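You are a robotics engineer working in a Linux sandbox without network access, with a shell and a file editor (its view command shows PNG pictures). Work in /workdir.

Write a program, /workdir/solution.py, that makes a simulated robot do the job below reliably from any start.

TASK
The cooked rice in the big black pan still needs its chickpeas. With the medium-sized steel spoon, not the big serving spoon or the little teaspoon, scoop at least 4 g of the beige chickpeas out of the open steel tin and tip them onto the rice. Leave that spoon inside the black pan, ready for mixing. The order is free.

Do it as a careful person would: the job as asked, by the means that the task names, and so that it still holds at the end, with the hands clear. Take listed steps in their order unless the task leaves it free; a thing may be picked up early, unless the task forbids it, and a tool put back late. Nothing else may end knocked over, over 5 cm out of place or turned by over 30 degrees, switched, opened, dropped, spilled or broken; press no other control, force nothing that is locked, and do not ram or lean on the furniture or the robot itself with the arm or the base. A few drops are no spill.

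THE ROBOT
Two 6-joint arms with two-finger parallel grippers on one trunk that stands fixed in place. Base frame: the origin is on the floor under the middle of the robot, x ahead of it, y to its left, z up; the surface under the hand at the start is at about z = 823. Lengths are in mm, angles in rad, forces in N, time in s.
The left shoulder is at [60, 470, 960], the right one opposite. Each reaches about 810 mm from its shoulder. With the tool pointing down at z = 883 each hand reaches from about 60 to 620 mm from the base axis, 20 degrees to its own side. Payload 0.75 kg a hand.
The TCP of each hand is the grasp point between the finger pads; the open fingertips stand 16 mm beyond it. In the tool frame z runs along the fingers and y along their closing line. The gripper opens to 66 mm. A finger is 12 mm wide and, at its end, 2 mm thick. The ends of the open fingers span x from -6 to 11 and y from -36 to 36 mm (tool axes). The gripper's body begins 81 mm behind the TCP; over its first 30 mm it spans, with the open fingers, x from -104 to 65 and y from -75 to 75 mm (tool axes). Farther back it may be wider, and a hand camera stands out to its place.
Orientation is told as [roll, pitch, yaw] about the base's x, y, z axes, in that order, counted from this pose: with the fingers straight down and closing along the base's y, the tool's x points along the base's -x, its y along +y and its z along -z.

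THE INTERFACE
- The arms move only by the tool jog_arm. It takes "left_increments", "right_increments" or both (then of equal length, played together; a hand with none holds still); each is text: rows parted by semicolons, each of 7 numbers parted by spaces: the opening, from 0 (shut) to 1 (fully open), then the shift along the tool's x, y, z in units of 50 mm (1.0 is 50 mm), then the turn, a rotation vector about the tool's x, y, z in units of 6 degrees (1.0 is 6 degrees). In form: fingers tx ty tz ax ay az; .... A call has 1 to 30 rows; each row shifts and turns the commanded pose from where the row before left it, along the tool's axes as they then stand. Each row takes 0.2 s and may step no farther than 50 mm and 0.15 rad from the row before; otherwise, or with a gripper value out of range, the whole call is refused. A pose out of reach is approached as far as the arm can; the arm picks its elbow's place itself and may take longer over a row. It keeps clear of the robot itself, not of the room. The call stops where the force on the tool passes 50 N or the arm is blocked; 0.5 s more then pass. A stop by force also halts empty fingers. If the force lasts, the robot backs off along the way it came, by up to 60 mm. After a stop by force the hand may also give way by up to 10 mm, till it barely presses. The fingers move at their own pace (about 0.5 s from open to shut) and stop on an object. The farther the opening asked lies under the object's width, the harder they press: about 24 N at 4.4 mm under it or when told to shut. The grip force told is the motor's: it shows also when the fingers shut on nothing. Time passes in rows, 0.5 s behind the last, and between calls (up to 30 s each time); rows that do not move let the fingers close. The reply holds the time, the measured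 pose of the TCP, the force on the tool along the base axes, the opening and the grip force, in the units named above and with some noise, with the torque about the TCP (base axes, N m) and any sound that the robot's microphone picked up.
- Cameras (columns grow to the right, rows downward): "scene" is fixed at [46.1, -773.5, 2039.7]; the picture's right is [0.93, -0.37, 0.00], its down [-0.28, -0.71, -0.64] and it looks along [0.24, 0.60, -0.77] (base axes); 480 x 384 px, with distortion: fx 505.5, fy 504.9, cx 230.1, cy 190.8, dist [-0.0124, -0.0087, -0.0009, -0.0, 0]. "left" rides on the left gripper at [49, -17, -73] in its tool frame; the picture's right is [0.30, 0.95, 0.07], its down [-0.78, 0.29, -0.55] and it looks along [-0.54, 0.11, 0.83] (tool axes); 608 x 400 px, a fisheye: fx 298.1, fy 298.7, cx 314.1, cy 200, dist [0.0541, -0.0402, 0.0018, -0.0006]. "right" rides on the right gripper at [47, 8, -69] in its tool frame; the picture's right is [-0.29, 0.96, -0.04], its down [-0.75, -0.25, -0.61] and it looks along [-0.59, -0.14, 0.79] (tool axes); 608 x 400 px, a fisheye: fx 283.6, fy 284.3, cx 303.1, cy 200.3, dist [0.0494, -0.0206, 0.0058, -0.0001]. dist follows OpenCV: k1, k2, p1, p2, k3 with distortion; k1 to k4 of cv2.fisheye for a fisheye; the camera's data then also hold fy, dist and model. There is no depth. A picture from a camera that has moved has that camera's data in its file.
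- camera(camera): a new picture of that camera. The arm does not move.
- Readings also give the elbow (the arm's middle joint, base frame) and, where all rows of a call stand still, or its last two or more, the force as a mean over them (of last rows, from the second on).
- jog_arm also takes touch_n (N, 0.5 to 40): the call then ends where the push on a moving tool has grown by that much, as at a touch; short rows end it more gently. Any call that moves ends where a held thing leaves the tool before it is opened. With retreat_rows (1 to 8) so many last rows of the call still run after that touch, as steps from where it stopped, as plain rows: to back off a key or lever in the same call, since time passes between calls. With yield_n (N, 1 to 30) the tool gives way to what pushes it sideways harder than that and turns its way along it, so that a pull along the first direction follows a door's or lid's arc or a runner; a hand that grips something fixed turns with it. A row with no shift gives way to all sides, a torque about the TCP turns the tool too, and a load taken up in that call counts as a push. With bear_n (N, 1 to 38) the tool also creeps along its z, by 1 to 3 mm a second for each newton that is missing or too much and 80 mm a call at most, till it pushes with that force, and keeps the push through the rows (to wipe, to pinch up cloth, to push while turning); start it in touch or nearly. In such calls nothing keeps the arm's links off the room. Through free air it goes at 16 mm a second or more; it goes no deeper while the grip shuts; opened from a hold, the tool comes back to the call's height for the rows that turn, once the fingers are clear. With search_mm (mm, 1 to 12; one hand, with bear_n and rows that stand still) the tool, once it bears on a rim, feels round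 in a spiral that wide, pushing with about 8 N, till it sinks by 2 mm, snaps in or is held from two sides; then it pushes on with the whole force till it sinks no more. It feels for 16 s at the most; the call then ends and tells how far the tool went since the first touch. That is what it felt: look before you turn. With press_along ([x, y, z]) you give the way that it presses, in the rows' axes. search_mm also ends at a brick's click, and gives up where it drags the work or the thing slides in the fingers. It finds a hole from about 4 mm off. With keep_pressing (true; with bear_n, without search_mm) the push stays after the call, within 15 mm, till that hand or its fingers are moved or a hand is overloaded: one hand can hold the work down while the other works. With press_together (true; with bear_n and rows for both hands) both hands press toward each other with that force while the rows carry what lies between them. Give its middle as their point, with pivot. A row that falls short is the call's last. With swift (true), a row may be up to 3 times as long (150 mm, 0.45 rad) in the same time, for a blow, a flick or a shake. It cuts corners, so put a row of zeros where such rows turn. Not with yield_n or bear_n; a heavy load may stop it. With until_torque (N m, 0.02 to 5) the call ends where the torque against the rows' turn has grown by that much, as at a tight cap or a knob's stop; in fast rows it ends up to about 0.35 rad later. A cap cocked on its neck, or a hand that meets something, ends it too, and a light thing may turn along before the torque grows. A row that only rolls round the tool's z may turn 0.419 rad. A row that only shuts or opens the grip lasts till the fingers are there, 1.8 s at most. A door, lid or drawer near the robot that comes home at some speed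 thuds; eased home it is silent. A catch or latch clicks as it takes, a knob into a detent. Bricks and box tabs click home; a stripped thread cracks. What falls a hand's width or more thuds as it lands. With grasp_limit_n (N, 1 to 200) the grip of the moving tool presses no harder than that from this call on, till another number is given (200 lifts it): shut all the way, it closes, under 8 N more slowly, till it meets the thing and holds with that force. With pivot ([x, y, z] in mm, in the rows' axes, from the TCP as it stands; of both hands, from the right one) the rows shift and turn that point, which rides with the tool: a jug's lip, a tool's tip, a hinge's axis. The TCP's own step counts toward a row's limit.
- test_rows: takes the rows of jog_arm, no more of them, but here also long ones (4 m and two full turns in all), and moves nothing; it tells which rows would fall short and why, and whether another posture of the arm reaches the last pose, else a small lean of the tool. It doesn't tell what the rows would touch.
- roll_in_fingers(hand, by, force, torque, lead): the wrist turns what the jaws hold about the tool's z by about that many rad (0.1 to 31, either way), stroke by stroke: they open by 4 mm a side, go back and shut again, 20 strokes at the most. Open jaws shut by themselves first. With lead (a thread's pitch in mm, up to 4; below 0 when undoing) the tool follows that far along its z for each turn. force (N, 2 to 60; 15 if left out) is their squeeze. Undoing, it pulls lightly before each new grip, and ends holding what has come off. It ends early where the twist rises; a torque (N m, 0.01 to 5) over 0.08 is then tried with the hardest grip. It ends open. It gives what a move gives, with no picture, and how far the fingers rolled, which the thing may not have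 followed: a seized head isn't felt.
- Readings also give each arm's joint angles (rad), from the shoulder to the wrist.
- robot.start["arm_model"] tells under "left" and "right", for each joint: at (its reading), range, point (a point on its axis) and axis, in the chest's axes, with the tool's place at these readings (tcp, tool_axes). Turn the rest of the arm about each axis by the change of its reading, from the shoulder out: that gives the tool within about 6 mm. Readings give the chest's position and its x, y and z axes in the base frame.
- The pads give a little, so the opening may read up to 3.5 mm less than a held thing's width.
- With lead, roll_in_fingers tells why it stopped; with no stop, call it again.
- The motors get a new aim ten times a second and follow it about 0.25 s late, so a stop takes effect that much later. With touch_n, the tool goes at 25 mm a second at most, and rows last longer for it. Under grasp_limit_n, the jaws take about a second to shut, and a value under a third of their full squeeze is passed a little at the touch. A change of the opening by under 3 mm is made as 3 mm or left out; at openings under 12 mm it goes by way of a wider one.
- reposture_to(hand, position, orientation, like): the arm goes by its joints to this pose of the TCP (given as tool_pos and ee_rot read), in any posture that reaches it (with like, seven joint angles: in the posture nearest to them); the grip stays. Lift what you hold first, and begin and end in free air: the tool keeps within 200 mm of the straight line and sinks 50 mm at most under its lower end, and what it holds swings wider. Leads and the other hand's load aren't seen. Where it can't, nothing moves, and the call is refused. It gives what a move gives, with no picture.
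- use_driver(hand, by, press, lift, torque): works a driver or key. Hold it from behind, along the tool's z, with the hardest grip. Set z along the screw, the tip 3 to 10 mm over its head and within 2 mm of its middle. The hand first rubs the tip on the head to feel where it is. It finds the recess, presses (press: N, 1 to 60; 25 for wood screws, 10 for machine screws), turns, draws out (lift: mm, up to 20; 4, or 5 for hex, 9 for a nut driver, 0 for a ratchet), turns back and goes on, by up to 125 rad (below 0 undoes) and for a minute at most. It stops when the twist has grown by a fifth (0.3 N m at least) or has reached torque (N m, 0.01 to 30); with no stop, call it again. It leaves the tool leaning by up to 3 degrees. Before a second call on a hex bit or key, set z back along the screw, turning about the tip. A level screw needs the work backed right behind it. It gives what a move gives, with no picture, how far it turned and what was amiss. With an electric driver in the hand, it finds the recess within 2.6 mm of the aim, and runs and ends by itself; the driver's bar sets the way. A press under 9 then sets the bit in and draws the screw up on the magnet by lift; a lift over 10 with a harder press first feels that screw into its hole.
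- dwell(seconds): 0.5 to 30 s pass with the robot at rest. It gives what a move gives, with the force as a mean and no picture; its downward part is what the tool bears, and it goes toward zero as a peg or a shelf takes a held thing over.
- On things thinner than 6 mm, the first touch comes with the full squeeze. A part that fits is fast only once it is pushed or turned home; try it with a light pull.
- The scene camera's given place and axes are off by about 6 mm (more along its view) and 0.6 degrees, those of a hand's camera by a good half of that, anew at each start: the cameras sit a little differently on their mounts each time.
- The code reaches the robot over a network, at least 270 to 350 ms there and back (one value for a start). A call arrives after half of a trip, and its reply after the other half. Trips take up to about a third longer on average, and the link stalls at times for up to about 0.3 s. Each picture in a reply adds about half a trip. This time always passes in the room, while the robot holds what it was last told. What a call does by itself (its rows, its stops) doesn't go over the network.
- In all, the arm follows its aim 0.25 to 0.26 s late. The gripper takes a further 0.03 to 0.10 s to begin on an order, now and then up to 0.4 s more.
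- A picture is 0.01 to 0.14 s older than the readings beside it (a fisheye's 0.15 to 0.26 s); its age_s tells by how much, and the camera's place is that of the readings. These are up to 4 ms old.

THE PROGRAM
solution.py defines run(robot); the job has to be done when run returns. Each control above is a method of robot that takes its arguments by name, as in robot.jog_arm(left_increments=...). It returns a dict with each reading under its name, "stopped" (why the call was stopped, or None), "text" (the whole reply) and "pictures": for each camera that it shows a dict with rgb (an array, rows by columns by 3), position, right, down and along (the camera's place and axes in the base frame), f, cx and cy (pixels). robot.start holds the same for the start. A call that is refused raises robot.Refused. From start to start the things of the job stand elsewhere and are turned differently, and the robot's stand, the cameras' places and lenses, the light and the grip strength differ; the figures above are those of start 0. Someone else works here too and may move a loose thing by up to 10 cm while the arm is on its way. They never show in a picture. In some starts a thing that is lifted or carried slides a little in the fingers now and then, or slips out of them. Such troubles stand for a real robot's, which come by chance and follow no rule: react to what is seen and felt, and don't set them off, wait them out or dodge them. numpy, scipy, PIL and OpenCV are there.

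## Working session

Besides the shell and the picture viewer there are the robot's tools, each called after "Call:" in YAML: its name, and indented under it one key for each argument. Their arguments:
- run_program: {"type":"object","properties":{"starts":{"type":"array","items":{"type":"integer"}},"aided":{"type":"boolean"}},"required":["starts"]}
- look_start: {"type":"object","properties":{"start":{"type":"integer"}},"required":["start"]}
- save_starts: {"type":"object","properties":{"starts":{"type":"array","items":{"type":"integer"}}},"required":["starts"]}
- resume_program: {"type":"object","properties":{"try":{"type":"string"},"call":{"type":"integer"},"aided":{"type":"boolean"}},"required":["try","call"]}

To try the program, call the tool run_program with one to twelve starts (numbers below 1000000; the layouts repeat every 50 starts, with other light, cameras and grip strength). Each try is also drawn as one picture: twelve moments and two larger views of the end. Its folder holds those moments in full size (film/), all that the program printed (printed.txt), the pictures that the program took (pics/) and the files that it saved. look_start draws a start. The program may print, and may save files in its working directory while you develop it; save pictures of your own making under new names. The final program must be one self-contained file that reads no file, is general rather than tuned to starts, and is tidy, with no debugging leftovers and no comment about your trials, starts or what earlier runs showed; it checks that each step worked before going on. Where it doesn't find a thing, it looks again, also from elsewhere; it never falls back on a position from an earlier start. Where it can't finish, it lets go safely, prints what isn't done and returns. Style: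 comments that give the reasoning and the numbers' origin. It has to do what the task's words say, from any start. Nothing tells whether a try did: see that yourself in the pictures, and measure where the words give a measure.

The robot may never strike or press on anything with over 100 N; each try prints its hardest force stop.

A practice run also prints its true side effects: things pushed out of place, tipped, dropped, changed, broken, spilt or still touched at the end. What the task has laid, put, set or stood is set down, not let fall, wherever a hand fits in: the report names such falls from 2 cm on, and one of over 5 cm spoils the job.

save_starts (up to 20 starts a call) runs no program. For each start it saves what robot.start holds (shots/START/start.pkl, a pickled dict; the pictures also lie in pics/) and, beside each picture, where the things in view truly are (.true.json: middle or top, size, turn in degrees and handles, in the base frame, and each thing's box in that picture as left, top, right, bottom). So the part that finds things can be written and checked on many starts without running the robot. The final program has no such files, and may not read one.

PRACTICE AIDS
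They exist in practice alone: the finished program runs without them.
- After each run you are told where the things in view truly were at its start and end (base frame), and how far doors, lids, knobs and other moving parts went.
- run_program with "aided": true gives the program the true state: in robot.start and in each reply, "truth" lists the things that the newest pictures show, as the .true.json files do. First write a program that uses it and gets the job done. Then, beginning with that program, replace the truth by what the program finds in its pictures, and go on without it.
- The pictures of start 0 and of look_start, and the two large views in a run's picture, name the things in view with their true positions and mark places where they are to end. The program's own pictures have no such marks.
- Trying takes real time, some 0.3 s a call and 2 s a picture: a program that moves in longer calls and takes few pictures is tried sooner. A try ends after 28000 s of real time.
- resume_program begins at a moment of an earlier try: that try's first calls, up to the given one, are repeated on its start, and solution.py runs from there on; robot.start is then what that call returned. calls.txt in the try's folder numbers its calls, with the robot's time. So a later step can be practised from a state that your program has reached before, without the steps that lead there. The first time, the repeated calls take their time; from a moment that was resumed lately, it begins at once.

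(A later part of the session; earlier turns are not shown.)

```bash
cd /workdir && ls && wc -l src/*.py && cat src/a_head.py src/b_arm.py
```

```text
dev
old
pics
runs
shots
solution.py
src
start0
tab.py
   84 src/a_head.py
  264 src/b_arm.py
   66 src/c_picture.py
   69 src/d_calib.py
  160 src/e_find.py
  270 src/f_job.py
  913 total
"""Scoop chickpeas from the tin onto the rice and leave the spoon in the pan.

The tin is narrow and deep, so the spoon has to be held like a pen, by the flat faces of its
handle. Off the counter it can only be taken by its edges. Hence the steps:
1. Both hands look round. The pictures tell the errors of the joint readings and where things are.
2. The right hand picks the spoon up, lets the left hand hold it, and takes it anew by its faces.
3. It scoops and tips spoonfuls onto the rice till enough chickpeas are seen there.
4. The left hand, which is nearer to the pan, takes the spoon over and lays it on the rice.
Lengths are in mm and angles in rad.
"""
import itertools

import cv2
import numpy as np
from scipy import ndimage, optimize
from scipy.spatial import KDTree
from scipy.spatial.transform import Rotation

DEG = np.pi / 180
X, Y, Z = np.eye(3)


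class Trouble(Exception):
    """A step did not work out; the text says what was seen or felt."""


# ---------------------------------------------------------------- geometry

class Pose:
    """A place with its axes (the columns). pose @ b carries a pose or points b out of its frame."""

    def __init__(self, at=(0, 0, 0), axes=np.eye(3)):
        self.at, self.axes = np.array(at, float), axes
        self.x, self.y, self.z = axes.T

    def __matmul__(self, other):
        if isinstance(other, Pose):
            return Pose(self @ other.at, self.axes @ other.axes)
        return self.at + other @ self.axes.T

    @property
    def inverse(self):
        return Pose(-self.at @ self.axes, self.axes.T)

    def turn_to(self, other):
        """Rotation vector, in this pose's axes, that leads to the other's axes."""
        return Rotation.from_matrix(self.axes.T @ other.axes).as_rotvec()

    def toward(self, other, share):
        return Pose(self.at + (other.at - self.at) * share, self.axes) @ turn(self.turn_to(other) * share)


def shift(vector):
    return Pose(vector)


def turn(vector):
    return Pose(axes=Rotation.from_rotvec(vector).as_matrix())


def pointing(along, closing):
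    """A hand with its fingers pointing along one direction and closing along another."""
    return Pose(axes=np.array([np.cross(closing, along), closing, along]).T)


def heading(azimuth):
    return np.stack([np.cos(azimuth), np.sin(azimuth), 0 * azimuth], -1)


def azimuth_of(v):
    return np.arctan2(v[1], v[0])


def norm(v):
    return np.linalg.norm(v, axis=-1)


def grid(half_x, half_y, step):
    """A 2-D array of points round the origin in the plane z = 0; x grows along the first index."""
    x, y = np.meshgrid(*(step * np.arange(-(h // step), h // step + 1) for h in (half_x, half_y)), indexing="ij")
    return np.stack([x, y, 0.0 * x], -1)


DOWN = pointing(-Z, Y)  # the hand at roll = pitch = yaw = 0


# -------------------------------------------------------------------- arms

# Link lengths, the upper arm's built-in bend and the joint ranges, from robot.start["arm_model"].
UPPER_ARM, FOREARM, HAND, BEND = 305.9, 300.0, 199.8, 0.1959
JOINT_RANGE = np.array([[-3.05, 3.05], [-1.81, 1.22], [0.04, 3.10], [-3.05, 3.05], [-1.83, 2.19], [-3.05, 3.05]])
WRIST_TO_TOOL = pointing(X, Y)
# By how much each joint sags from its command, and trails it from friction: a constant part (rad)
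# and a part for each mm of lever that the arm's weight has on it. Both are fitted to the readings.
SAG = np.array([[0, 3.4, 5.6, 0, 0, 0], [0, 0.0305, 0, 0.052, 0.030, 0]]) / 1000
FRICTION = np.array([[3.5, 9.5, 8, 4, 4, 4.5], [0, 0.0144, 0, 0, 0.014, 0]]) / 1000
FULL_OPENING = 66.0
# Corners of the shut finger on the +y side, in tool axes: a wedge that ends 16 mm beyond the TCP.
FINGER = np.array([[-3, 0, 16], [9, 0, 16], [9, 3, 16], [-30, 6, -55], [30, 6, -55], [-30, 28, -55], [30, 28, -55]])
FINGERTIP = np.array([3.0, 0, 16])
# The hand as boxes in tool axes, each by two opposite corners.
HAND_BOXES = [((-8, -20, -10), (10, 20, 10)), ((-20, -32, -33), (20, 32, -32)),  # half-open fingers
              ((-28, -42, -68), (28, 42, -55)), ((-25, -76, -98), (20, 76, -68)),  # their roots and their rail
              ((35, -35, -100), (68, 35, -58)), ((-115, -30, -138), (-30, 30, -90)),  # camera and motor
              ((-32, -32, -235), (32, 32, -98))]  # wrist
HAND_POINTS = np.array([point for low, high in HAND_BOXES for point in itertools.product(
    *(np.linspace(a, b, int((b - a) / 22) + 2) for a, b in zip(low, high)))])
PALM_POINTS = HAND_POINTS[HAND_POINTS[:, 2] < -50]  # without the fingers, which are meant to come close


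class Arm:
    """One arm, steered in joint space.

    Each joint reads off by a constant angle, and the arm's foot and camera sit a little off their
    given places; calibrate() finds all that. Each joint also sags, and sticks until its command is
    some way ahead of it, so it is commanded ahead by that much for the way it is turning.
    """

    def __init__(self, rig, side):
        self.rig, self.side = rig, side
        self.shoulder = np.array([60.0, 470.0 if side == "left" else -470.0, 960.0])
        self.set_errors(np.zeros(17))
        self.width = self.opening
        self.hold = None  # the tool's pose in the spoon's frame, while this hand has the spoon
        self.aim = None  # the joint angles of the robot's commanded pose, while that is known
        self.way = np.zeros(6)  # how each joint turned last: 1 up, -1 down

    def set_errors(self, errors):
        """Six joint offsets, the camera's shift and turn (tool axes), the foot's shift and two tilts."""
        self.offset, self.mount = errors[:6], errors[6:12]
        self.stand = shift(self.shoulder + errors[12:15]) @ turn([*errors[15:], 0]) @ shift(-self.shoulder)

    @property
    def opening(self):
        return self.rig.reading[self.side + "_opening"]

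    @property
    def read_joints(self):
        """The six moving joints; the third reading is a dummy, and the left arm counts mirrored."""
        q = np.delete(self.rig.reading[self.side + "_joint angles"], 2)
        return q * [-1, 1, 1, -1, 1, -1] if self.side == "left" else q

    @property
    def joints(self):
        return self.read_joints + self.offset

    @property
    def pose(self):
        return self.forward(self.joints)

    @property
    def spoon(self):
        """Where the spoon that this hand holds is."""
        return self.pose @ self.hold.inverse

    @property
    def other(self):
        return self.rig.left if self is self.rig.right else self.rig.right

    def forward(self, q):
        return self.stand @ self.nominal(q)

    def nominal(self, q):
        """The tool's pose at these joint angles as the robot itself reckons it."""
        upper, fore = q[1] + BEND, q[1] + q[2]
        wrist = (heading(q[0]) * (UPPER_ARM * np.sin(upper) + FOREARM * np.sin(fore))
                 + Z * (UPPER_ARM * np.cos(upper) + FOREARM * np.cos(fore)))
        axes = Rotation.from_euler("ZY", [q[0], fore - np.pi / 2]) * Rotation.from_euler("XYX", q[3:])
        return Pose(self.shoulder + wrist, axes.as_matrix()) @ WRIST_TO_TOOL @ shift(HAND * Z)

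    def solve(self, pose):
        """Joint angles for a pose (elbow up, wrist bent as at the start), or None if out of reach."""
        pose = self.stand.inverse @ pose
        wrist = pose.at - HAND * pose.z - self.shoulder
        d = norm(wrist)
        if not 100 < d < UPPER_ARM + FOREARM - 4:
            return None
        upper = np.arccos(wrist[2] / d) - np.arccos((UPPER_ARM**2 + d**2 - FOREARM**2) / (2 * UPPER_ARM * d))
        fore = upper + np.pi - np.arccos((UPPER_ARM**2 + FOREARM**2 - d**2) / (2 * UPPER_ARM * FOREARM))
        forearm = Rotation.from_euler("ZY", [azimuth_of(wrist), fore - np.pi / 2]).as_matrix()
        m = forearm.T @ pose.axes @ WRIST_TO_TOOL.axes.T
        q = np.array([azimuth_of(wrist), upper - BEND, fore - upper + BEND, np.arctan2(m[1, 0], -m[2, 0]),
                      np.arccos(np.clip(m[0, 0], -1, 1)), np.arctan2(m[0, 1], m[0, 2])])
        return q if self.allows(q) else None

    def allows(self, q):
        """0.05 rad is left for commanding ahead; a straighter elbow or wrist would jerk or whirl round."""
        read = q - self.offset
        inside = np.all(read > JOINT_RANGE[:, 0] + 0.05) and np.all(read < JOINT_RANGE[:, 1] - 0.05)
        return inside and q[2] > BEND + 0.23 and min(q[4], read[4]) > 0.2

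    def at_ease(self, *poses):
        """Whether the poses can be reached with some centimetres and degrees to spare."""
        return all(q is not None and q[2] > 0.7 and q[4] > 0.35 and np.all(abs(q) < JOINT_RANGE[:, 1] - 0.15)
                   for q in map(self.solve, poses))

    def plan(self, poses, start=None):
        """Joint path along straight lines through the poses, or None if a part is out of reach."""
        if start is None:
            path = [self.solve(poses[0])]
        else:
            path, poses = [start], [self.forward(start), *poses]
        for a, b in zip(poses, poses[1:]):
            n = int(max(norm(b.at - a.at) / 15, norm(a.turn_to(b)) / 0.06)) + 1
            path += [self.solve(a.toward(b, (i + 1) / n)) for i in range(n)]
        if any(q is None for q in path) or np.abs(np.diff(path, axis=0)).max(initial=0) > 0.6:
            return None

    def _sag_and_friction(self, q):
        levers = -optimize.approx_fprime(q, lambda q: UPPER_ARM * np.cos(q[1] + BEND) + self.nominal(q).at[2], 1e-5)
        return SAG[0] + SAG[1] * levers, FRICTION[0] + FRICTION[1] * abs(levers)

    def _anchor(self):
        """Rows count from the commanded pose, which no reading tells; so set it, to where the arm is."""
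        self.aim, self.way = self.read_joints, np.zeros(6)
        aim = self.aim - self._sag_and_friction(self.joints)[0]
        pose = self.nominal(aim)
        try:
            self.rig.reading = self.rig.robot.reposture_to(
                hand=self.side, position=pose.at.tolist(), like=list(self.rig.reading[self.side + "_joint angles"]),
                orientation=Rotation.from_matrix((pose @ DOWN.inverse).axes).as_euler("xyz").tolist())
            self.aim = aim
        except self.rig.robot.Refused:
            pass  # the readings are within about a centimetre of the command

    def _send(self, aims):
        """Command these joint angles in turn, by jog_arm rows within its 50 mm and 0.15 rad."""
        poses, rows = [self.nominal(q) for q in (self.aim, *aims)], []
        for a, b in zip(poses, poses[1:]):
            step, spin = b.at - a.at, a.turn_to(b)
            n = int(max(norm(step) / 49, norm(spin) / 0.148)) + 1
            rows += [(min(self.width / FULL_OPENING, 1), *(step @ a.toward(b, i / n).axes / n / 50),
                      *(spin / n / (6 * DEG))) for i in range(n)]
        self.aim = aims[-1]
        for i in range(0, len(rows), 30):
            text = ";".join(" ".join(f"{value:.6f}" for value in row) for row in rows[i:i + 30])
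            reply = self.rig.reading = self.rig.robot.jog_arm(**{self.side + "_increments": text})
            if reply["stopped"] or "out of reach" in reply["text"]:
                self.rig.left.aim = self.rig.right.aim = None
                raise Trouble(f"the {self.side} arm stopped: {reply['stopped'] or 'out of reach'}")

    def _play(self, path):
        """One row for each joint vector of the path, commanded ahead of sag and friction."""
        if self.aim is None:
            self._anchor()
        reached, aims = self.joints, []
        for q in path:
            # A joint is not reversed for less than 3 mrad (1.5 mm at the tool).
            going = ((q - reached) * self.way > 0) | (abs(q - reached) > 0.003)
            self.way, reached = np.where(going, np.sign(q - reached), self.way), np.where(going, q, reached)
            sag, friction = self._sag_and_friction(q)
            aims.append(reached - self.offset - sag + self.way * friction)
        self._send(aims)

    def follow(self, path, speed=150.0, spin=0.6):
        """Run a joint path at about speed (mm/s) and spin (rad/s), easing in and out of each call."""
        poses = [self.forward(q) for q in path]
        rows = np.cumsum([0] + [max(norm(b.at - a.at) / speed, norm(a.turn_to(b)) / spin) / 0.2 + 1e-6
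                                for a, b in zip(poses, poses[1:])])
        calls = int(rows[-1] / 25) + 1
        n = int(rows[-1] / calls) + 4
        pace = np.minimum(np.minimum(np.arange(n), np.arange(n)[::-1]) + 0.5, 3)
        for call in range(calls):
            at = (call + np.cumsum(pace) / pace.sum()) * rows[-1] / calls
            self._play(np.array([np.interp(at, rows, column) for column in path.T]).T)

    def move(self, *poses, within=np.inf, **pace):
        """Go straight through the poses; correct the last up to four times till it is within so many mm."""
        path = self.plan(poses, self.joints)
        if path is None:
            raise Trouble(f"a move of the {self.side} arm is out of reach")
        self.follow(path, **pace)
        for _ in range(4):
            if norm(self.pose.at - poses[-1].at) <= within:
                break
            # A joint that reverses has to cross its friction first; nine tenths keeps it from overshooting.
            short = path[-1] - self.joints
            way = np.where(abs(short) > 0.0025, np.sign(short), self.way)
            step = short * (short * way > 0) + 0.9 * (way - self.way) * self._sag_and_friction(path[-1])[1]
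            self.way = way
            self._send([self.aim + step] * 2)

    def body(self, q, points=None):
        """Points on the forearm and the hand; by default also on the spoon, if the hand has it."""
        if points is None:
            points = HAND_POINTS if self.hold is None else np.vstack([HAND_POINTS, self.hold.inverse @ OUTLINE])
        pose = self.forward(q)
        elbow = self.shoulder + UPPER_ARM * (heading(q[0]) * np.sin(q[1] + BEND) + Z * np.cos(q[1] + BEND))
        forearm = np.linspace(elbow, pose @ (-HAND * Z), 12)[:, None] + 35 * np.array([X, -X, Y, -Y, Z, -Z])
        return np.vstack([pose @ points, *forearm])

    def swing(self, pose):
        """Go to a pose by turning all joints evenly, which never winds up the wrist.

        Where that would pass within 30 mm of something, ever wider random detours are tried.
        """
        goal = self.solve(pose)
        if goal is None:
            raise Trouble(f"a pose of the {self.side} arm is out of reach")
        other = KDTree(self.other.body(self.other.joints))
        count = int(np.abs(goal - self.joints).max() / 0.06) + 8
        random = np.random.default_rng(0)

        def room(q):
            body = self.body(q)
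            return min(30, self.rig.clearance(body), other.query(body, distance_upper_bound=30)[0].min())

        needed = min(room(self.joints), room(goal)) - 3
        for size in np.linspace(0, 0.4, 200):
            detour = size * (random.normal(size=6) * [0.7, 0.7, 0.5, 1.5, 1, 2] - [0, 0.4, 0.4, 0, 0, 0])  # mostly up
            path = np.linspace(self.joints, goal, count) + np.outer(np.sin(np.linspace(0, np.pi, count)), detour)
            if all((size == 0 or self.allows(q)) and room(q) >= needed for q in path[1:]):
                return self.follow(path, *((200, 0.68) if self.hold is None else (110, 0.45)))
        raise Trouble(f"the {self.side} arm has no free way")

    def park(self):
        """Wait in front of the arm's own shoulder, out of the other arm's way."""
        self.swing(shift([230, self.shoulder[1], 1120]) @ DOWN)

    def grip(self, width):
        """Open to a width in mm, or shut with 0; gives the opening that results."""
        if self.aim is None:
            self._anchor()
        self.width = width
        self._send([self.aim])
        return self.opening

    def look(self):
        return Picture(self.rig.robot.camera(camera=self.side)["pictures"][self.side], self)


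class Rig:
    """The robot with its newest readings, and what it has to keep clear of."""

    def __init__(self, robot):
        self.robot = robot
        self.reading = robot.start
        self.left, self.right = Arm(self, "left"), Arm(self, "right")
        self.obstacles = {}  # upright tubes by name: the middle of the top, the inner and the outer radius

    def clearance(self, points):
        """About how far the nearest of the points is from the nearest obstacle; below 0 if inside."""
        least = np.inf
        for top, inner, outer in self.obstacles.values():
            out = norm((points - top)[:, :2])
            least = min(least, np.max([inner - out, out - outer, points[:, 2] - top[2]], axis=0).min())
        return least
```

```bash
cd /workdir && cat src/f_job.py
```

```text
# ------------------------------------------------------------------ the job

def hold_at(x, hand, depth):
    """The tool's pose in the spoon's frame, with the fingertips depth mm past the spoon's point x."""
    return shift(on_spoon(x)) @ hand @ shift(depth * Z - FINGERTIP)


def backed(pose, distance):
    return pose @ shift(-distance * Z)


def attitude(azimuth, pitch=0, roll=0):
    """Axes from angles in degrees; with a positive pitch, x points downward."""
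    return Pose(axes=Rotation.from_euler("ZYX", [azimuth, pitch, roll], degrees=True).as_matrix())


# Grips on the spoon. Two that follow each other lie 25 mm or more apart along the handle.
FLAT_HOLDS = [hold_at(-21, attitude(side * yaw) @ pointing(-side * Y, up * Z), 6)
              for yaw in (10, -10, 25, -25) for side in (1, -1) for up in (side, -side)]
PEN_HOLD = hold_at(-46, attitude(0, -4) @ pointing(X, -Z), 0)
EDGE_HOLDS = [hold_at(-16, attitude(yaw) @ DOWN, 9) for yaw in (180, 0)]
ENOUGH = 5.5  # grams; the 4 g asked for, and a margin for the estimate
SEARCH_VIEWS = [(250, -400, 1130), (420, -340, 1130), (400, -160, 1120), (250, -130, 1130), (240, -270, 1130)]
# Ways of the spoon's tip: mm ahead of and over a point, the spoon's pitch and its roll in degrees.
HOVER = [(0, 150, 50), (0, 125, 60)]
ENTER = [(0, 112, 72), (-3, 45, 72)]
DIG = [(0, 28, 70), (8, 16, 66), (24, 15, 57), (39, 19, 50), (41, 32, 45), (41, 51, 36), (41, 76, 20),
       (38, 85, 14), (27, 90, 12), (24, 100, 6), (20, 125, -2)]
LEAVE = [(10, 165, -6), (0, 200, -6)]
POUR = [(0, 190, -6), (0, 130, 8), (0, 60, 25), (0, 35, 38), (0, 35, 38, 60), (0, 75, 30)]


class Job:
    def __init__(self, robot):
        self.rig = Rig(robot)
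        self.left, self.right = self.rig.left, self.rig.right
        self.grams = 0.0

    def survey(self):
        pictures = []
        self.right.park()
        for arm in (self.left, self.right):
            self.left.park()
            for view in LOOK_ROUND[arm.side]:
                arm.swing(view_pose(*view))
                pictures.append(arm.look())
        if not calibrate((self.left, self.right), pictures):
            raise Trouble("the pictures of the two hands do not fit together")
        pictures = [p for p in pictures if p.tool.z[2] < -0.8]
        self.counter = 820 + find_level(pictures, grid(120, 200, 2) + [460, -250, 820], range(-25, 26))
        level = self.counter * Z
        self.note_tin(find_tin(pictures, level + [430, -100, TIN_HEIGHT], (250, 330)))
        pans = find_pan(pictures, level + [470, 200, PAN_HEIGHT], (220, 300))
        self.rice_depth = find_level(pictures, grid(60, 60, 1.5) + pans[0], range(-70, -20))
        self.note_pan(pans)
        tumblers = find_rounds(pictures, bright_parts, (26, TUMBLER_RADIUS, 48), level + [490, -200, TUMBLER_HEIGHT], (230, 320), 2, 0.42)
        self.rig.obstacles.update({f"tumbler {i}": (top, 0, TUMBLER_RADIUS) for i, top in enumerate(tumblers) if norm(top - self.tin) > 60})
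        self.rig.obstacles["counter"] = (level + 15 * Z, 0, 2000)
        note('counter', self.counter, 'tin', self.tin, 'rice', self.rice, self.rice[2] - self.counter, tumblers)
        return pictures

    def note_tin(self, found):
        if not found:
            raise Trouble("the tin is not in view")
        self.tin = found[0]
        self.rig.obstacles["tin"] = (self.tin, 0, TIN_RADIUS)

    def note_pan(self, found):
        if not found:
            raise Trouble("the pan is not in view")
        self.pan, self.rice = found[0], found[0] + self.rice_depth * Z
        self.rig.obstacles.update(rice=(self.rice, 0, PAN_RADIUS), wall=(self.pan, PAN_RADIUS - 15, PAN_RADIUS),
                                  handles=(self.pan + 25 * Z, PAN_RADIUS, PAN_RADIUS + 35))

    def spot_spoon(self, pictures):
        middle = np.array([440, -260, self.counter])
        fits = [fit_spoon(pictures, guess, (6, 3, 0, 0, 0, 3)) for p in pictures[-5:] for guess in spoon_guesses(p, middle, 300)]
        pose, contrast, share = max(fits, key=lambda fit: fit[1] * fit[2])
        note('spot', pose.at, azimuth_of(pose.x) / DEG, contrast, share, sorted(round(float(f[1] * f[2]), 2) for f in fits if norm(f[0].at - pose.at) > 15 or f[0].x @ pose.x < 0.9)[-2:])
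        return pose if contrast * share > 0.65 else None

    def search_spoon(self):
        pictures = []
        self.right.width = FULL_OPENING
        for view in SEARCH_VIEWS:
            self.right.swing(view_pose(*view))
            pictures.append(self.right.look())
        spoon = self.spot_spoon(pictures)
        if spoon is None:
            raise Trouble("the spoon is not in view")
        return spoon

    def choose_hold(self, arm, spoon):
        options = []
        for yaw, pitch, roll in itertools.product((180, 0), range(-40, 41, 10), range(-20, 21, 10)):
            hold = hold_at(10, attitude(0, pitch, roll) @ attitude(yaw) @ DOWN, 10.5)
            way = [backed(spoon @ hold, d) for d in (130, 80, 40, 0)]
            if all(arm.solve(pose) is not None for pose in way):
                room = min(min(self.rig.clearance(pose @ PALM_POINTS) for pose in way),
                           8 + min(self.rig.clearance(pose @ hold.inverse @ OUTLINE) for pose in way[:3]))
                options.append((abs(pitch) + 2 * abs(roll) + 8 * max(0, 14 - room) + 12 * (yaw == 0), room, (yaw, pitch, roll), hold))
        if not options:
            raise Trouble("the spoon lies out of reach")
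        best = min(options, key=lambda option: option[0])
        note('hold', best[:3])
        return best[-1]

    def shut_on_spoon(self, arm, hold):
        if arm.grip(0) < 0.6:
            raise Trouble(f"the {arm.side} fingers shut on nothing")
        arm.hold = hold

    def let_go(self, arm, width):
        arm.hold = None
        arm.grip(width)
        arm.move(backed(arm.pose, 80), speed=100)

    def pick_up(self, arm, spoon):
        hold = self.choose_hold(arm, spoon)
        arm.width = FULL_OPENING
        arm.swing(backed(spoon @ hold, 130))
        for height, arm.width in ((50, 40), (0, 28), (0, 28)):
            if norm(backed(spoon @ hold, height).at - arm.pose.at) > 2:
                arm.move(backed(spoon @ hold, height), within=1.5 + height / 10, speed=70 + height)
                seen, contrast, share = fit_spoon([arm.look()], spoon, (3, 2, 0, 0, 0, 1.5))
                note('close', (spoon.inverse @ seen).at, spoon.turn_to(seen) / DEG, round(contrast, 2), round(share, 2))
                if contrast < 0.5 or norm(seen.at - spoon.at) > 10:
                    arm.move(backed(spoon @ hold, 130))
                    raise Trouble("the spoon is no longer where it was")
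                spoon = seen
        self.shut_on_spoon(arm, hold)
        arm.move(backed(spoon @ hold, 130), speed=90)

    def choose_meeting(self, giver, holds, place):
        taker = giver.other
        waiting = KDTree(taker.body(taker.joints))
        upside_down = 180 * (giver.spoon.z[2] < 0)
        spoons = [giver.spoon] + [shift([x, y, self.counter + 205]) @ attitude(azimuth, pitch, roll + upside_down)
                                  for x, y, azimuth, pitch, roll in itertools.product(
                                      range(360, 521, 40), range(-200, 161, 40), range(-15, 61, 15), (0, 25), (-30, 0, 30))]

        def cost(spoon):
            q = giver.solve(spoon @ giver.hold)
            return np.inf if q is None else norm(spoon.at - place) + 60 * norm(q - giver.joints)

        for spoon in sorted(spoons, key=cost):
            if not giver.at_ease(spoon @ giver.hold, backed(spoon @ giver.hold, 80)):
                continue
            bodies = [giver.body(giver.solve(backed(spoon @ giver.hold, d)), PALM_POINTS) for d in (0, 80)]
            if self.rig.clearance(np.vstack(bodies)) < 20 or waiting.query(np.vstack([bodies[0], spoon @ OUTLINE]))[0].min() < 30:
                continue
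            for hold in holds:
                if taker.at_ease(spoon @ hold, backed(spoon @ hold, 80)):
                    body = np.vstack([taker.body(taker.solve(backed(spoon @ hold, d)), PALM_POINTS) for d in (0, 40, 80)])
                    if min(self.rig.clearance(body), KDTree(np.vstack(bodies)).query(body)[0].min()) > 20:
                        note('meeting', spoon.at, Rotation.from_matrix(spoon.axes).as_euler('ZYX', True), holds.index(hold), round(cost(spoon)), taker.solve(spoon @ hold))
                        return spoon, hold
        raise Trouble("the hands cannot meet")

    def hand_over(self, giver, holds, place):
        taker = giver.other
        spoon, hold = self.choose_meeting(giver, holds, place)
        if norm(spoon.at - giver.spoon.at) > 0.01:
            giver.swing(spoon @ giver.hold)
        taker.width = 44
        taker.swing(backed(giver.spoon @ hold, 80))
        taker.look()
        taker.move(giver.spoon @ hold, within=1.8, speed=80)
        self.shut_on_spoon(taker, hold)
        self.let_go(giver, 44)

    def review_hold(self, arm):
        seen, contrast, share = fit_spoon([arm.other.look()], arm.spoon, (4, 2, 1, 0, 0, 3))
        note('review', (arm.spoon.inverse @ seen).at, arm.spoon.turn_to(seen) / DEG, round(contrast, 2), round(share, 2))

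    def spoon_way(self, foot, azimuth, stations):
        """Hand poses that put the spoon's tip at (ahead, height, pitch[, roll]) over the point foot."""
        return [shift(foot) @ turn(azimuth * Z) @ shift([ahead, 0, height]) @ attitude(0, *tilt) @ shift(-TIP)
                @ self.right.hold for ahead, height, *tilt in stations]

    def choose_way(self, feet, offsets, stations):
        for foot, offset in itertools.product(feet, offsets):
            azimuth = azimuth_of(foot - self.right.shoulder) + offset * DEG
            way = self.spoon_way(foot, azimuth, stations)
            path = self.right.plan(way)
            if path is not None and path[:, 4].min() > 0.3 and min(self.rig.clearance(pose @ HAND_POINTS) for pose in way) > 10:
                note('way', foot, offset, min((pose @ HAND_POINTS)[:, 2].min() for pose in way) - self.counter)
                return foot, azimuth
        raise Trouble("the spoon cannot be brought there")

    def scoop(self):
        right = self.right
        foot, azimuth = self.choose_way([self.tin - TIN_HEIGHT * Z], (-25, -15, -35, 20, 30, -45, 0), HOVER + ENTER + DIG + LEAVE)
        hover = self.spoon_way(foot, azimuth, HOVER)
        right.swing(hover[0])
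        right.move(hover[1])
        note('tin seen', [t - self.tin for t in find_tin([right.look()], self.tin, (120, 120))])
        self.left.look()
        right.move(*self.spoon_way(foot, azimuth, ENTER), speed=60)
        right.look()
        right.move(*self.spoon_way(foot, azimuth, DIG), speed=28, spin=0.2)
        right.move(*self.spoon_way(foot, azimuth, LEAVE), speed=50, spin=0.2)

    def pour(self):
        right = self.right
        toward = heading(azimuth_of(self.rice - right.shoulder))
        foot, azimuth = self.choose_way([self.rice - toward * d for d in (20, 40, 60, 80)], (-20, -10, -30, 20, 0), POUR)
        way = self.spoon_way(foot, azimuth, POUR)
        right.move(shift((way[0].at - right.pose.at) * Z) @ right.pose, way[0], speed=80, spin=0.3)
        note('pan seen', [t - self.pan for t in find_pan([right.look(), self.left.look()], self.pan, (120, 120))])
        right.move(*way[1:-1], speed=60, spin=0.4)
        right.move(way[-1], spin=0.4)
        return foot

    def watch(self, arm, target, distance):
        """Look at a point from about so far, 22 degrees off the fingers' line, where they hide nothing."""
        eye = np.array([50, 0, -70]) + distance * (turn(-22 * DEG * Y) @ Z)
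        arm.width = FULL_OPENING
        for lean in range(10, 61, 5):
            pose = view_pose(*target, azimuth_of(target - arm.shoulder) / DEG, lean) @ shift(-eye)
            if arm.solve(pose) is not None:
                arm.swing(pose)
                return arm.look()
        raise Trouble("there is no view of that place")

    def set_down(self, arm):
        toward = heading(azimuth_of(arm.shoulder - self.rice))
        for nearer, azimuth in itertools.product((10, 30, 50), azimuth_of(arm.spoon.x) / DEG + np.array([0, 25, -25])):
            rest = shift(self.rice + nearer * toward) @ attitude(azimuth) @ arm.hold
            if all(arm.solve(backed(rest, d)) is not None for d in (0, 90)):
                break
        else:
            raise Trouble("the pan is out of reach")
        note('rest', nearer, azimuth)
        arm.swing(shift(70 * Z) @ rest)
        arm.move(shift(12 * Z) @ rest, speed=80)
        arm.move(shift(-2 * Z) @ rest, speed=25)
        self.let_go(arm, 28)
        arm.look()
        self.watch(arm, self.rice, 280)

    def work(self):
        spoon = self.spot_spoon(self.survey())
        for attempt in range(3):
            try:
                self.pick_up(self.right, spoon or self.search_spoon())
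                break
            except Trouble as trouble:
                print(trouble)
                spoon = None
        place = np.array([self.pan[0], -140, self.counter + 205])
        self.hand_over(self.right, FLAT_HOLDS, place)
        self.review_hold(self.left)
        for _ in range(3):
            self.hand_over(self.left, [PEN_HOLD], self.left.spoon.at)
            self.watch(self.left, self.rice - 25 * heading(azimuth_of(self.rice - self.right.shoulder)), 310)
            self.scoop()
            self.pour()
            self.grams = weigh_chickpeas(self.left.look(), self.rice)
            print(f"{self.grams:.1f} g")
            self.hand_over(self.right, EDGE_HOLDS, self.right.spoon.at)
            if self.grams >= ENOUGH:
                break
        self.set_down(self.left)


def run(robot):
    Job(robot).work()
```

```bash
cd /workdir && cat src/c_picture.py src/d_calib.py src/e_find.py
```

```text
# ----------------------------------------------------------------- pictures

class Picture:
    """A hand camera's picture with the fisheye model of that camera."""

    def __init__(self, data, arm):
        self.rgb = np.asarray(data["rgb"], np.float32)
        self.gray = self.rgb.mean(axis=2)
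        self.light = np.log(self.gray + 8)  # contrasts in it do not depend on the exposure
        self.focal = np.array([data["f"], data["fy"]])
        self.centre = np.array([data["cx"], data["cy"]])
        self.dist = np.array(data["dist"], float)
        self.arm, self.read_joints = arm, arm.read_joints
        u, _, vt = np.linalg.svd(np.array([data["right"], data["down"], data["along"]], float).T)
        self.on_tool = arm.nominal(self.read_joints).inverse @ Pose(data["position"], u @ vt)
        self.place()
        self.clear = self._clear_part(arm.opening)

    def place(self):
        """Work out where the camera truly was, with what is known of the arm's errors by now."""
        arm = self.arm
        self.tool = arm.forward(self.read_joints + arm.offset)
        self.pose = (self.tool @ shift(self.on_tool.at + arm.mount[:3]) @ turn(arm.mount[3:])
                     @ Pose(axes=self.on_tool.axes))
        return self.pose

    def _stretch(self, angle):
        # The lens polynomial holds as far as the picture's corners, 1.3 rad off the axis.
        return np.polyval([*self.dist[3::-1], 1], np.minimum(angle, 1.3) ** 2)

    def project(self, points):
        local = self.pose.inverse @ points
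        off_axis = norm(local[..., :2]) + 1e-9
        angle = np.arctan2(off_axis, local[..., 2])
        return local[..., :2] * (angle * self._stretch(angle) / off_axis)[..., None] * self.focal + self.centre

    def rays(self, pixels):
        """Unit directions, in the camera's axes, in which the pixels look."""
        flat = (pixels - self.centre) / self.focal
        angle = radius = norm(flat) + 1e-9
        for _ in range(8):
            angle = radius / self._stretch(angle)
        return np.column_stack([flat * (np.sin(angle) / radius)[:, None], np.cos(angle)])

    def sample(self, image, points):
        """The image's values where a 2-D array of points in the room shows in it; 0 outside it."""
        pixels = self.project(points).astype(np.float32)
        return cv2.remap(image, pixels[..., 0], pixels[..., 1], cv2.INTER_LINEAR)

    def _clear_part(self, opening):
        """1 where the picture shows the room, 0 on the fingers and outside the lens's round image."""
        rows, columns = np.indices(self.gray.shape)
        clear = (norm((np.dstack([columns, rows]) - self.centre) / self.focal) < 1.05).astype(np.uint8)
        for side in (1, -1):
            corners = (FINGER + Y * opening / 2) * [1, side, 1]
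            edges = np.vstack([np.linspace(a, b, 8) for a, b in itertools.combinations(corners, 2)])
            cv2.fillConvexPoly(clear, cv2.convexHull(self.project(self.tool @ edges).astype(np.int32)), 0)
        return cv2.erode(clear, np.ones((15, 15))).astype(np.float32)

    def colour(self):
        """How much redder than blue each pixel is (log ratio), the camera's colour cast taken out."""
        rgb = np.log(cv2.GaussianBlur(self.rgb, (0, 0), 0.8) + 8)
        warmth = rgb[..., 0] - rgb[..., 2]
        return warmth - np.median(warmth[self.clear > 0])


# -------------------------------------------------------------- calibration

# Hand poses for looking round: x, y, z, then azimuth, lean from straight down and roll in degrees.
# They turn every wrist joint widely while the counter and the wall stay in view of both hands, and
# they keep the hands 150 mm or more over the counter. The last ones look straight down.
LOOK_ROUND = {
    "left": [(250, 280, 1090, -20, 60, -60), (440, 60, 1070, -70, 80, -60), (280, 50, 1100, -90, 70, -60),
             (240, 20, 1120, -50, 10, -120), (410, -10, 1140, -50, 50, -30), (350, -40, 1060, -20, 60, 150),
             (300, 80, 1110, 0, 0, 0), (420, 170, 1110, 0, 0, 0), (400, 300, 1130, 0, 0, 0)],
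    "right": [(350, -360, 1110, 0, 40, -30), (340, -300, 1065, 10, 60, -60), (320, -340, 1095, 50, 60, 120),
              (330, -150, 1060, -20, 30, 30), (300, -30, 1050, 20, 50, 30), (310, 0, 1130, 20, 50, 30),
              (240, -70, 1090, 50, 10, -30), (270, -80, 1130, -20, 10, -30),
              (400, -160, 1120, 0, 0, 0), (420, -340, 1130, 0, 0, 0), (240, -270, 1130, 0, 0, 0)]}
# Expected size of each of an arm's errors, in the order of Arm.set_errors. The wrist joints carry
# most of the stated 2 to 6 degrees; the camera's figures are stated, too.
EXPECTED_ERROR = np.r_[np.array([1, 0.4, 0.4, 3, 3, 3]) * DEG, [3] * 3, [0.3 * DEG] * 3, [2] * 3, [0.25 * DEG] * 2]


def view_pose(x, y, z, azimuth=0, lean=0, roll=0):
    return shift([x, y, z]) @ turn(azimuth * DEG * Z) @ turn(-lean * DEG * Y) @ DOWN @ turn(roll * DEG * Z)


def match_spots(pictures):
    """Spots seen in two pictures: the two pictures' numbers (n, 2) and the rays to them (n, 2, 3)."""
    sift = cv2.SIFT_create(1500, 3, 0.02, 10, 1.6, True)
    # The gamma brings out the speckles of the dark counter.
    found = [sift.detectAndCompute((255 * (p.gray / 255) ** 0.6).astype(np.uint8), None) for p in pictures]
    numbers, rays = [], []
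    for i, j in itertools.combinations(range(len(pictures)), 2):
        pixels = np.array([(found[i][0][best.queryIdx].pt, found[j][0][best.trainIdx].pt)
                           for best, second in cv2.BFMatcher().knnMatch(found[i][1], found[j][1], k=2)
                           if best.distance < 0.7 * second.distance]).reshape(-1, 2, 2)
        pixels = pixels[norm(pixels[:, 0] - pixels[:, 1]) > 5]  # what keeps its place is on the fingers
        numbers += [(i, j)] * len(pixels)
        rays += list(zip(pictures[i].rays(pixels[:, 0]), pictures[j].rays(pixels[:, 1])))
    return np.array(numbers), np.array(rays)


def calibrate(arms, pictures):
    """Set the arms' errors so that the two rays to each matched spot meet; tells whether they do."""
    numbers, rays = match_spots(pictures)
    pair = numbers @ [len(pictures), 1]

    def misses(unknowns, used):
        """By how many pixels each pair of rays misses lying in one plane."""
        for arm, errors in zip(arms, unknowns.reshape(2, -1) * EXPECTED_ERROR):
            arm.set_errors(errors)
        poses = [picture.place() for picture in pictures]
        places = np.array([pose.at for pose in poses])[numbers[used]]
        both = np.einsum("nkij,nkj->nki", np.array([pose.axes for pose in poses])[numbers[used]], rays[used])
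        normals = np.cross(np.diff(places, axis=1), both)
        return (normals[:, 0] * both[:, 1]).sum(axis=1) / norm(norm(normals)) * pictures[0].focal[0]

    def residuals(unknowns, used, scale):
        miss = misses(unknowns, used) / scale
        return np.r_[np.sign(miss) * np.sqrt(np.log1p(miss**2)), unknowns]  # Cauchy loss, then the priors

    unknowns = np.zeros(2 * len(EXPECTED_ERROR))
    # 6 degrees are 30 px; from there the gate narrows down to the noise of the spots.
    for gate, scale in ((30, 4), (8, 1.5), (2, 0.4)):
        used = np.abs(misses(unknowns, slice(None))) < gate
        used &= np.bincount(pair, used)[pair] >= 8  # fewer spots in a pair of pictures fit by chance
        fit = optimize.least_squares(residuals, unknowns, args=(used, scale), max_nfev=10)
        unknowns = fit.x
    # A sound fit leaves a quarter of a pixel, and has plenty of spots that tie one arm to the other.
    sides = np.array([picture.arm.side for picture in pictures])[numbers[used]]
    return np.median(np.abs(misses(unknowns, used))) < 0.5 and np.sum(sides[:, 0] != sides[:, 1]) >= 80


# ----------------------------------------------------------- finding things

# Measured sizes of the things; a few percent more or less lie within all the margins used.
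TIN_RADIUS, TIN_HEIGHT = 42.0, 100.0
TUMBLER_RADIUS, TUMBLER_HEIGHT = 37.0, 92.0
PAN_RADIUS, PAN_HEIGHT = 154.0, 89.0
CHICKPEA_AREA, CHICKPEA_GRAMS = 50.0, 0.35  # a ball of 8 mm at the 1.3 g/ml of dry pulses


def mosaic(pictures, marker, points):
    """Mean of what marker(picture) shows at the points, and how many pictures see each point."""
    total = sum(p.sample(marker(p) * p.clear, points) for p in pictures)
    seen = sum(p.sample(p.clear, points) for p in pictures)
    return total / np.maximum(seen, 1e-3), seen


def tan_parts(picture):
    """The tin's lining and the chickpeas are about twice as red as blue; the counter is grey."""
    return np.clip((picture.colour() - 0.2) / 0.25, 0, 1)


def bright_parts(picture):
    """What is much brighter than the counter, which fills at least a third of a view from above."""
    return np.clip((picture.light - np.percentile(picture.light[picture.clear > 0], 35) - 0.3) / 0.4, 0, 1)


def bright_lines(picture):
    """Bright lines under 7 px wide, such as the worn rim of the black pan."""
    return np.clip((cv2.morphologyEx(picture.light, cv2.MORPH_TOPHAT, np.ones((7, 7))) - 0.15) / 0.3, 0, 1)


def find_level(pictures, points, rises):
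    """The rise of the points (mm) at which the pictures agree best on a surface's fine pattern."""
    patterns = [np.clip(cv2.GaussianBlur(p.light, (0, 0), 1) - cv2.GaussianBlur(p.light, (0, 0), 4), -0.05, 0.05)
                * p.clear for p in pictures]

    def agreement(rise):
        views = np.array([p.sample(pattern, points + rise * Z) for p, pattern in zip(pictures, patterns)])
        return (views.sum(axis=0) ** 2).sum() - (views**2).sum()

    return max(rises, key=agreement)


def find_rounds(pictures, marker, radii, middle, reach, step, least):
    """Centres of level round things within reach (x, y) of middle, the clearest first.

    Such a thing is marked between the first two radii and not between the last two; least is the
    share by which the two bands must differ.
    """
    points = grid(*np.add(reach, radii[2]), step) + middle
    plan, seen = mosaic(pictures, marker, points)
    seen = np.minimum(seen, 1)
    out = norm(grid(radii[2], radii[2], step))

    def mean_over(inner, outer, if_unseen):
        band = ((out >= inner) & (out < outer)).astype(np.float32)
        share = cv2.filter2D(seen, -1, band / band.sum())
        return np.where(share > 0.5, cv2.filter2D(plan * seen, -1, band / band.sum()) / (share + 1e-6), if_unseen)

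    contrast = (mean_over(*radii[:2], 0) - mean_over(*radii[1:], 1)) * (abs(points - middle)[..., :2] <= reach).all(-1)
    peaks = (contrast == ndimage.maximum_filter(contrast, int(1.5 * radii[1] / step))) & (contrast > least)
    return list(points[peaks][np.argsort(-contrast[peaks])])


def find_tin(pictures, top, reach):
    return find_rounds(pictures, tan_parts, (30, TIN_RADIUS, 54), top, reach, 1.5, 0.45)


def find_pan(pictures, top, reach):
    return find_rounds(pictures, bright_lines, PAN_RADIUS + np.array([-3, 3, 18]), top, reach, 2, 0.2)


def weigh_chickpeas(picture, rice):
    """Grams of chickpeas in view on the rice; those hidden under others are left out, to be safe."""
    points = grid(135, 135, 1) + rice
    out, seen = norm(points - rice), picture.sample(picture.clear, points) > 0.5
    colour = picture.sample(np.log(cv2.GaussianBlur(picture.rgb, (0, 0), 0.8) + 8), points)
    red, green, blue = np.moveaxis(colour - np.median(colour[seen & (out < 100)], axis=0), -1, 0)
    # Against the white rice, a chickpea's red leads its blue by 0.5 and its green by 0.17 (log ratios).
    beige = (red - blue > 0.3) & (red - green > 0.1) & (red > -1.1) & seen & (out < 135)
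    sight = rice - picture.pose.at  # seen at a slant, a ball covers more of the plane
    return beige.sum() * abs(sight[2]) / norm(sight) / CHICKPEA_AREA * CHICKPEA_GRAMS


# The spoon's frame: the origin is under its middle as it lies on the counter, x runs to the bowl's
# tip and z up. Along x, measured in close pictures: half its width, and the height of its edges.
SPOON_X = [-94, -80, -60, -40, -20, 0, 20, 29, 35, 41, 49, 60, 72, 82, 90, 94]
SPOON_HALF = [5, 6.2, 6.2, 5.4, 4.5, 3.5, 3.1, 3.8, 7, 13, 17.5, 19.3, 17.5, 13.5, 7, 1]
SPOON_Z = [1, 1.5, 2.5, 5, 8.5, 12.5, 16, 17, 16, 15, 14.5, 14, 13, 12.5, 12, 12]


def on_spoon(x, across=0.0):
    """Points of the spoon; across is 0 on its middle line and 1 or -1 on its edges."""
    return np.stack(np.broadcast_arrays(x, across * np.interp(x, SPOON_X, SPOON_HALF),
                                        np.interp(x, SPOON_X, SPOON_Z)), -1)


def spoon_outline():
    """Points round the spoon and the outward direction at each; its two ends count threefold."""
    x = np.r_[np.arange(-88, 90, 6), 91]
    points = np.vstack([on_spoon(x, -1), on_spoon(x[::-1], 1)])
    outward = np.cross(np.gradient(points, axis=0), Z)
    ends = on_spoon(np.repeat([-94, 94], 3), np.tile([-0.5, 0, 0.5], 2))
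    return np.vstack([points, ends]), np.vstack([outward / norm(outward)[:, None], np.sign(ends * X)])


OUTLINE, OUTWARD = spoon_outline()
TIP = on_spoon(94)


def fit_spoon(pictures, guess, doubt):
    """The spoon's pose near a guess, how well its outline shows (-1 to 1) and the share in view.

    doubt tells how far off the guess may be: mm along, then degrees about, the spoon's axes. Random
    poses are tried, and drawn ever closer round those that are brightest inside the outline and
    darkest outside it.
    """
    seen = np.array([p.sample(p.clear, guess @ OUTLINE[None])[0] for p in pictures])
    share = seen.max(axis=0).mean()
    weights = seen / np.maximum(seen.sum(axis=0), 1) / max(share * len(OUTLINE), 1)
    room = np.abs(OUTLINE[:, 1:2]) + 9 * np.abs(OUTWARD[:, :1])  # inward, not past the middle line
    random = np.random.default_rng(0)
    steps = random.normal(size=(1000, 6)) * doubt
    for gap in (5, 4, 3, 3, 2, 2, 2, 2):
        axes = guess.axes @ Rotation.from_rotvec(steps[:, 3:] * DEG).as_matrix()
        points = np.vstack([OUTLINE - np.minimum(gap, room) * OUTWARD, OUTLINE + gap * OUTWARD])
        points = (guess @ steps[:, :3])[:, None] + points @ axes.transpose(0, 2, 1)
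        contrast = np.zeros(len(steps))
        for picture, weight in zip(pictures, weights):
            if weight.any():
                inside, outside = np.split(picture.sample(picture.light, points), 2, axis=1)
                contrast += np.tanh((inside - outside) / 0.4) @ weight
        best = steps[np.argsort(-contrast)[:25]]
        middle = best.mean(axis=0)
        steps = middle + random.normal(size=(300, 25)) @ (best - middle) * 0.3
    return guess @ shift(middle[:3]) @ turn(middle[3:] * DEG), contrast.max(), share


def spoon_guesses(picture, middle, reach):
    """The likeliest few poses of a spoon that lies level round middle, by its shape in a plan view."""
    step = 2.5
    points = grid(reach, reach, step) + middle + 9 * Z
    plan, seen = mosaic([picture], lambda p: p.light, points)
    plan = np.where(seen > 0.99, plan, plan.max())
    # Keep what is brighter than its surroundings and no wider than 50 mm: no glare, no big spoon's bowl.
    plan = np.minimum(cv2.morphologyEx(plan, cv2.MORPH_TOPHAT, np.ones((21, 21))), 0.8) * (seen > 0.99)
    yaws = np.arange(0, 360, 5) * DEG
    scores = []
    for yaw in yaws:
        x, y, _ = np.moveaxis(turn(-yaw * Z) @ grid(110, 110, step), -1, 0)
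        beyond = np.maximum(np.abs(y) - np.interp(x, SPOON_X, SPOON_HALF), np.abs(x) - 94)
        weight = np.where(x > 35, 0.4, 1)  # or else the bowl would outweigh the handle
        body, rim = (beyond < 0.5) * weight, (beyond > 3) & (beyond < 12)
        scores.append(cv2.filter2D(plan, -1, (body / body.sum() - rim / rim.sum()).astype(np.float32)))
    scores = np.array(scores)
    peaks = np.argwhere((scores == ndimage.maximum_filter(scores, (7, 13, 13), mode="wrap")) & (scores > 0.12))
    peaks = sorted(peaks, key=lambda peak: -scores[tuple(peak)])[:5]
    return [shift(points[i, j] - 9 * Z) @ turn(yaws[k] * Z) for k, i, j in peaks]
```

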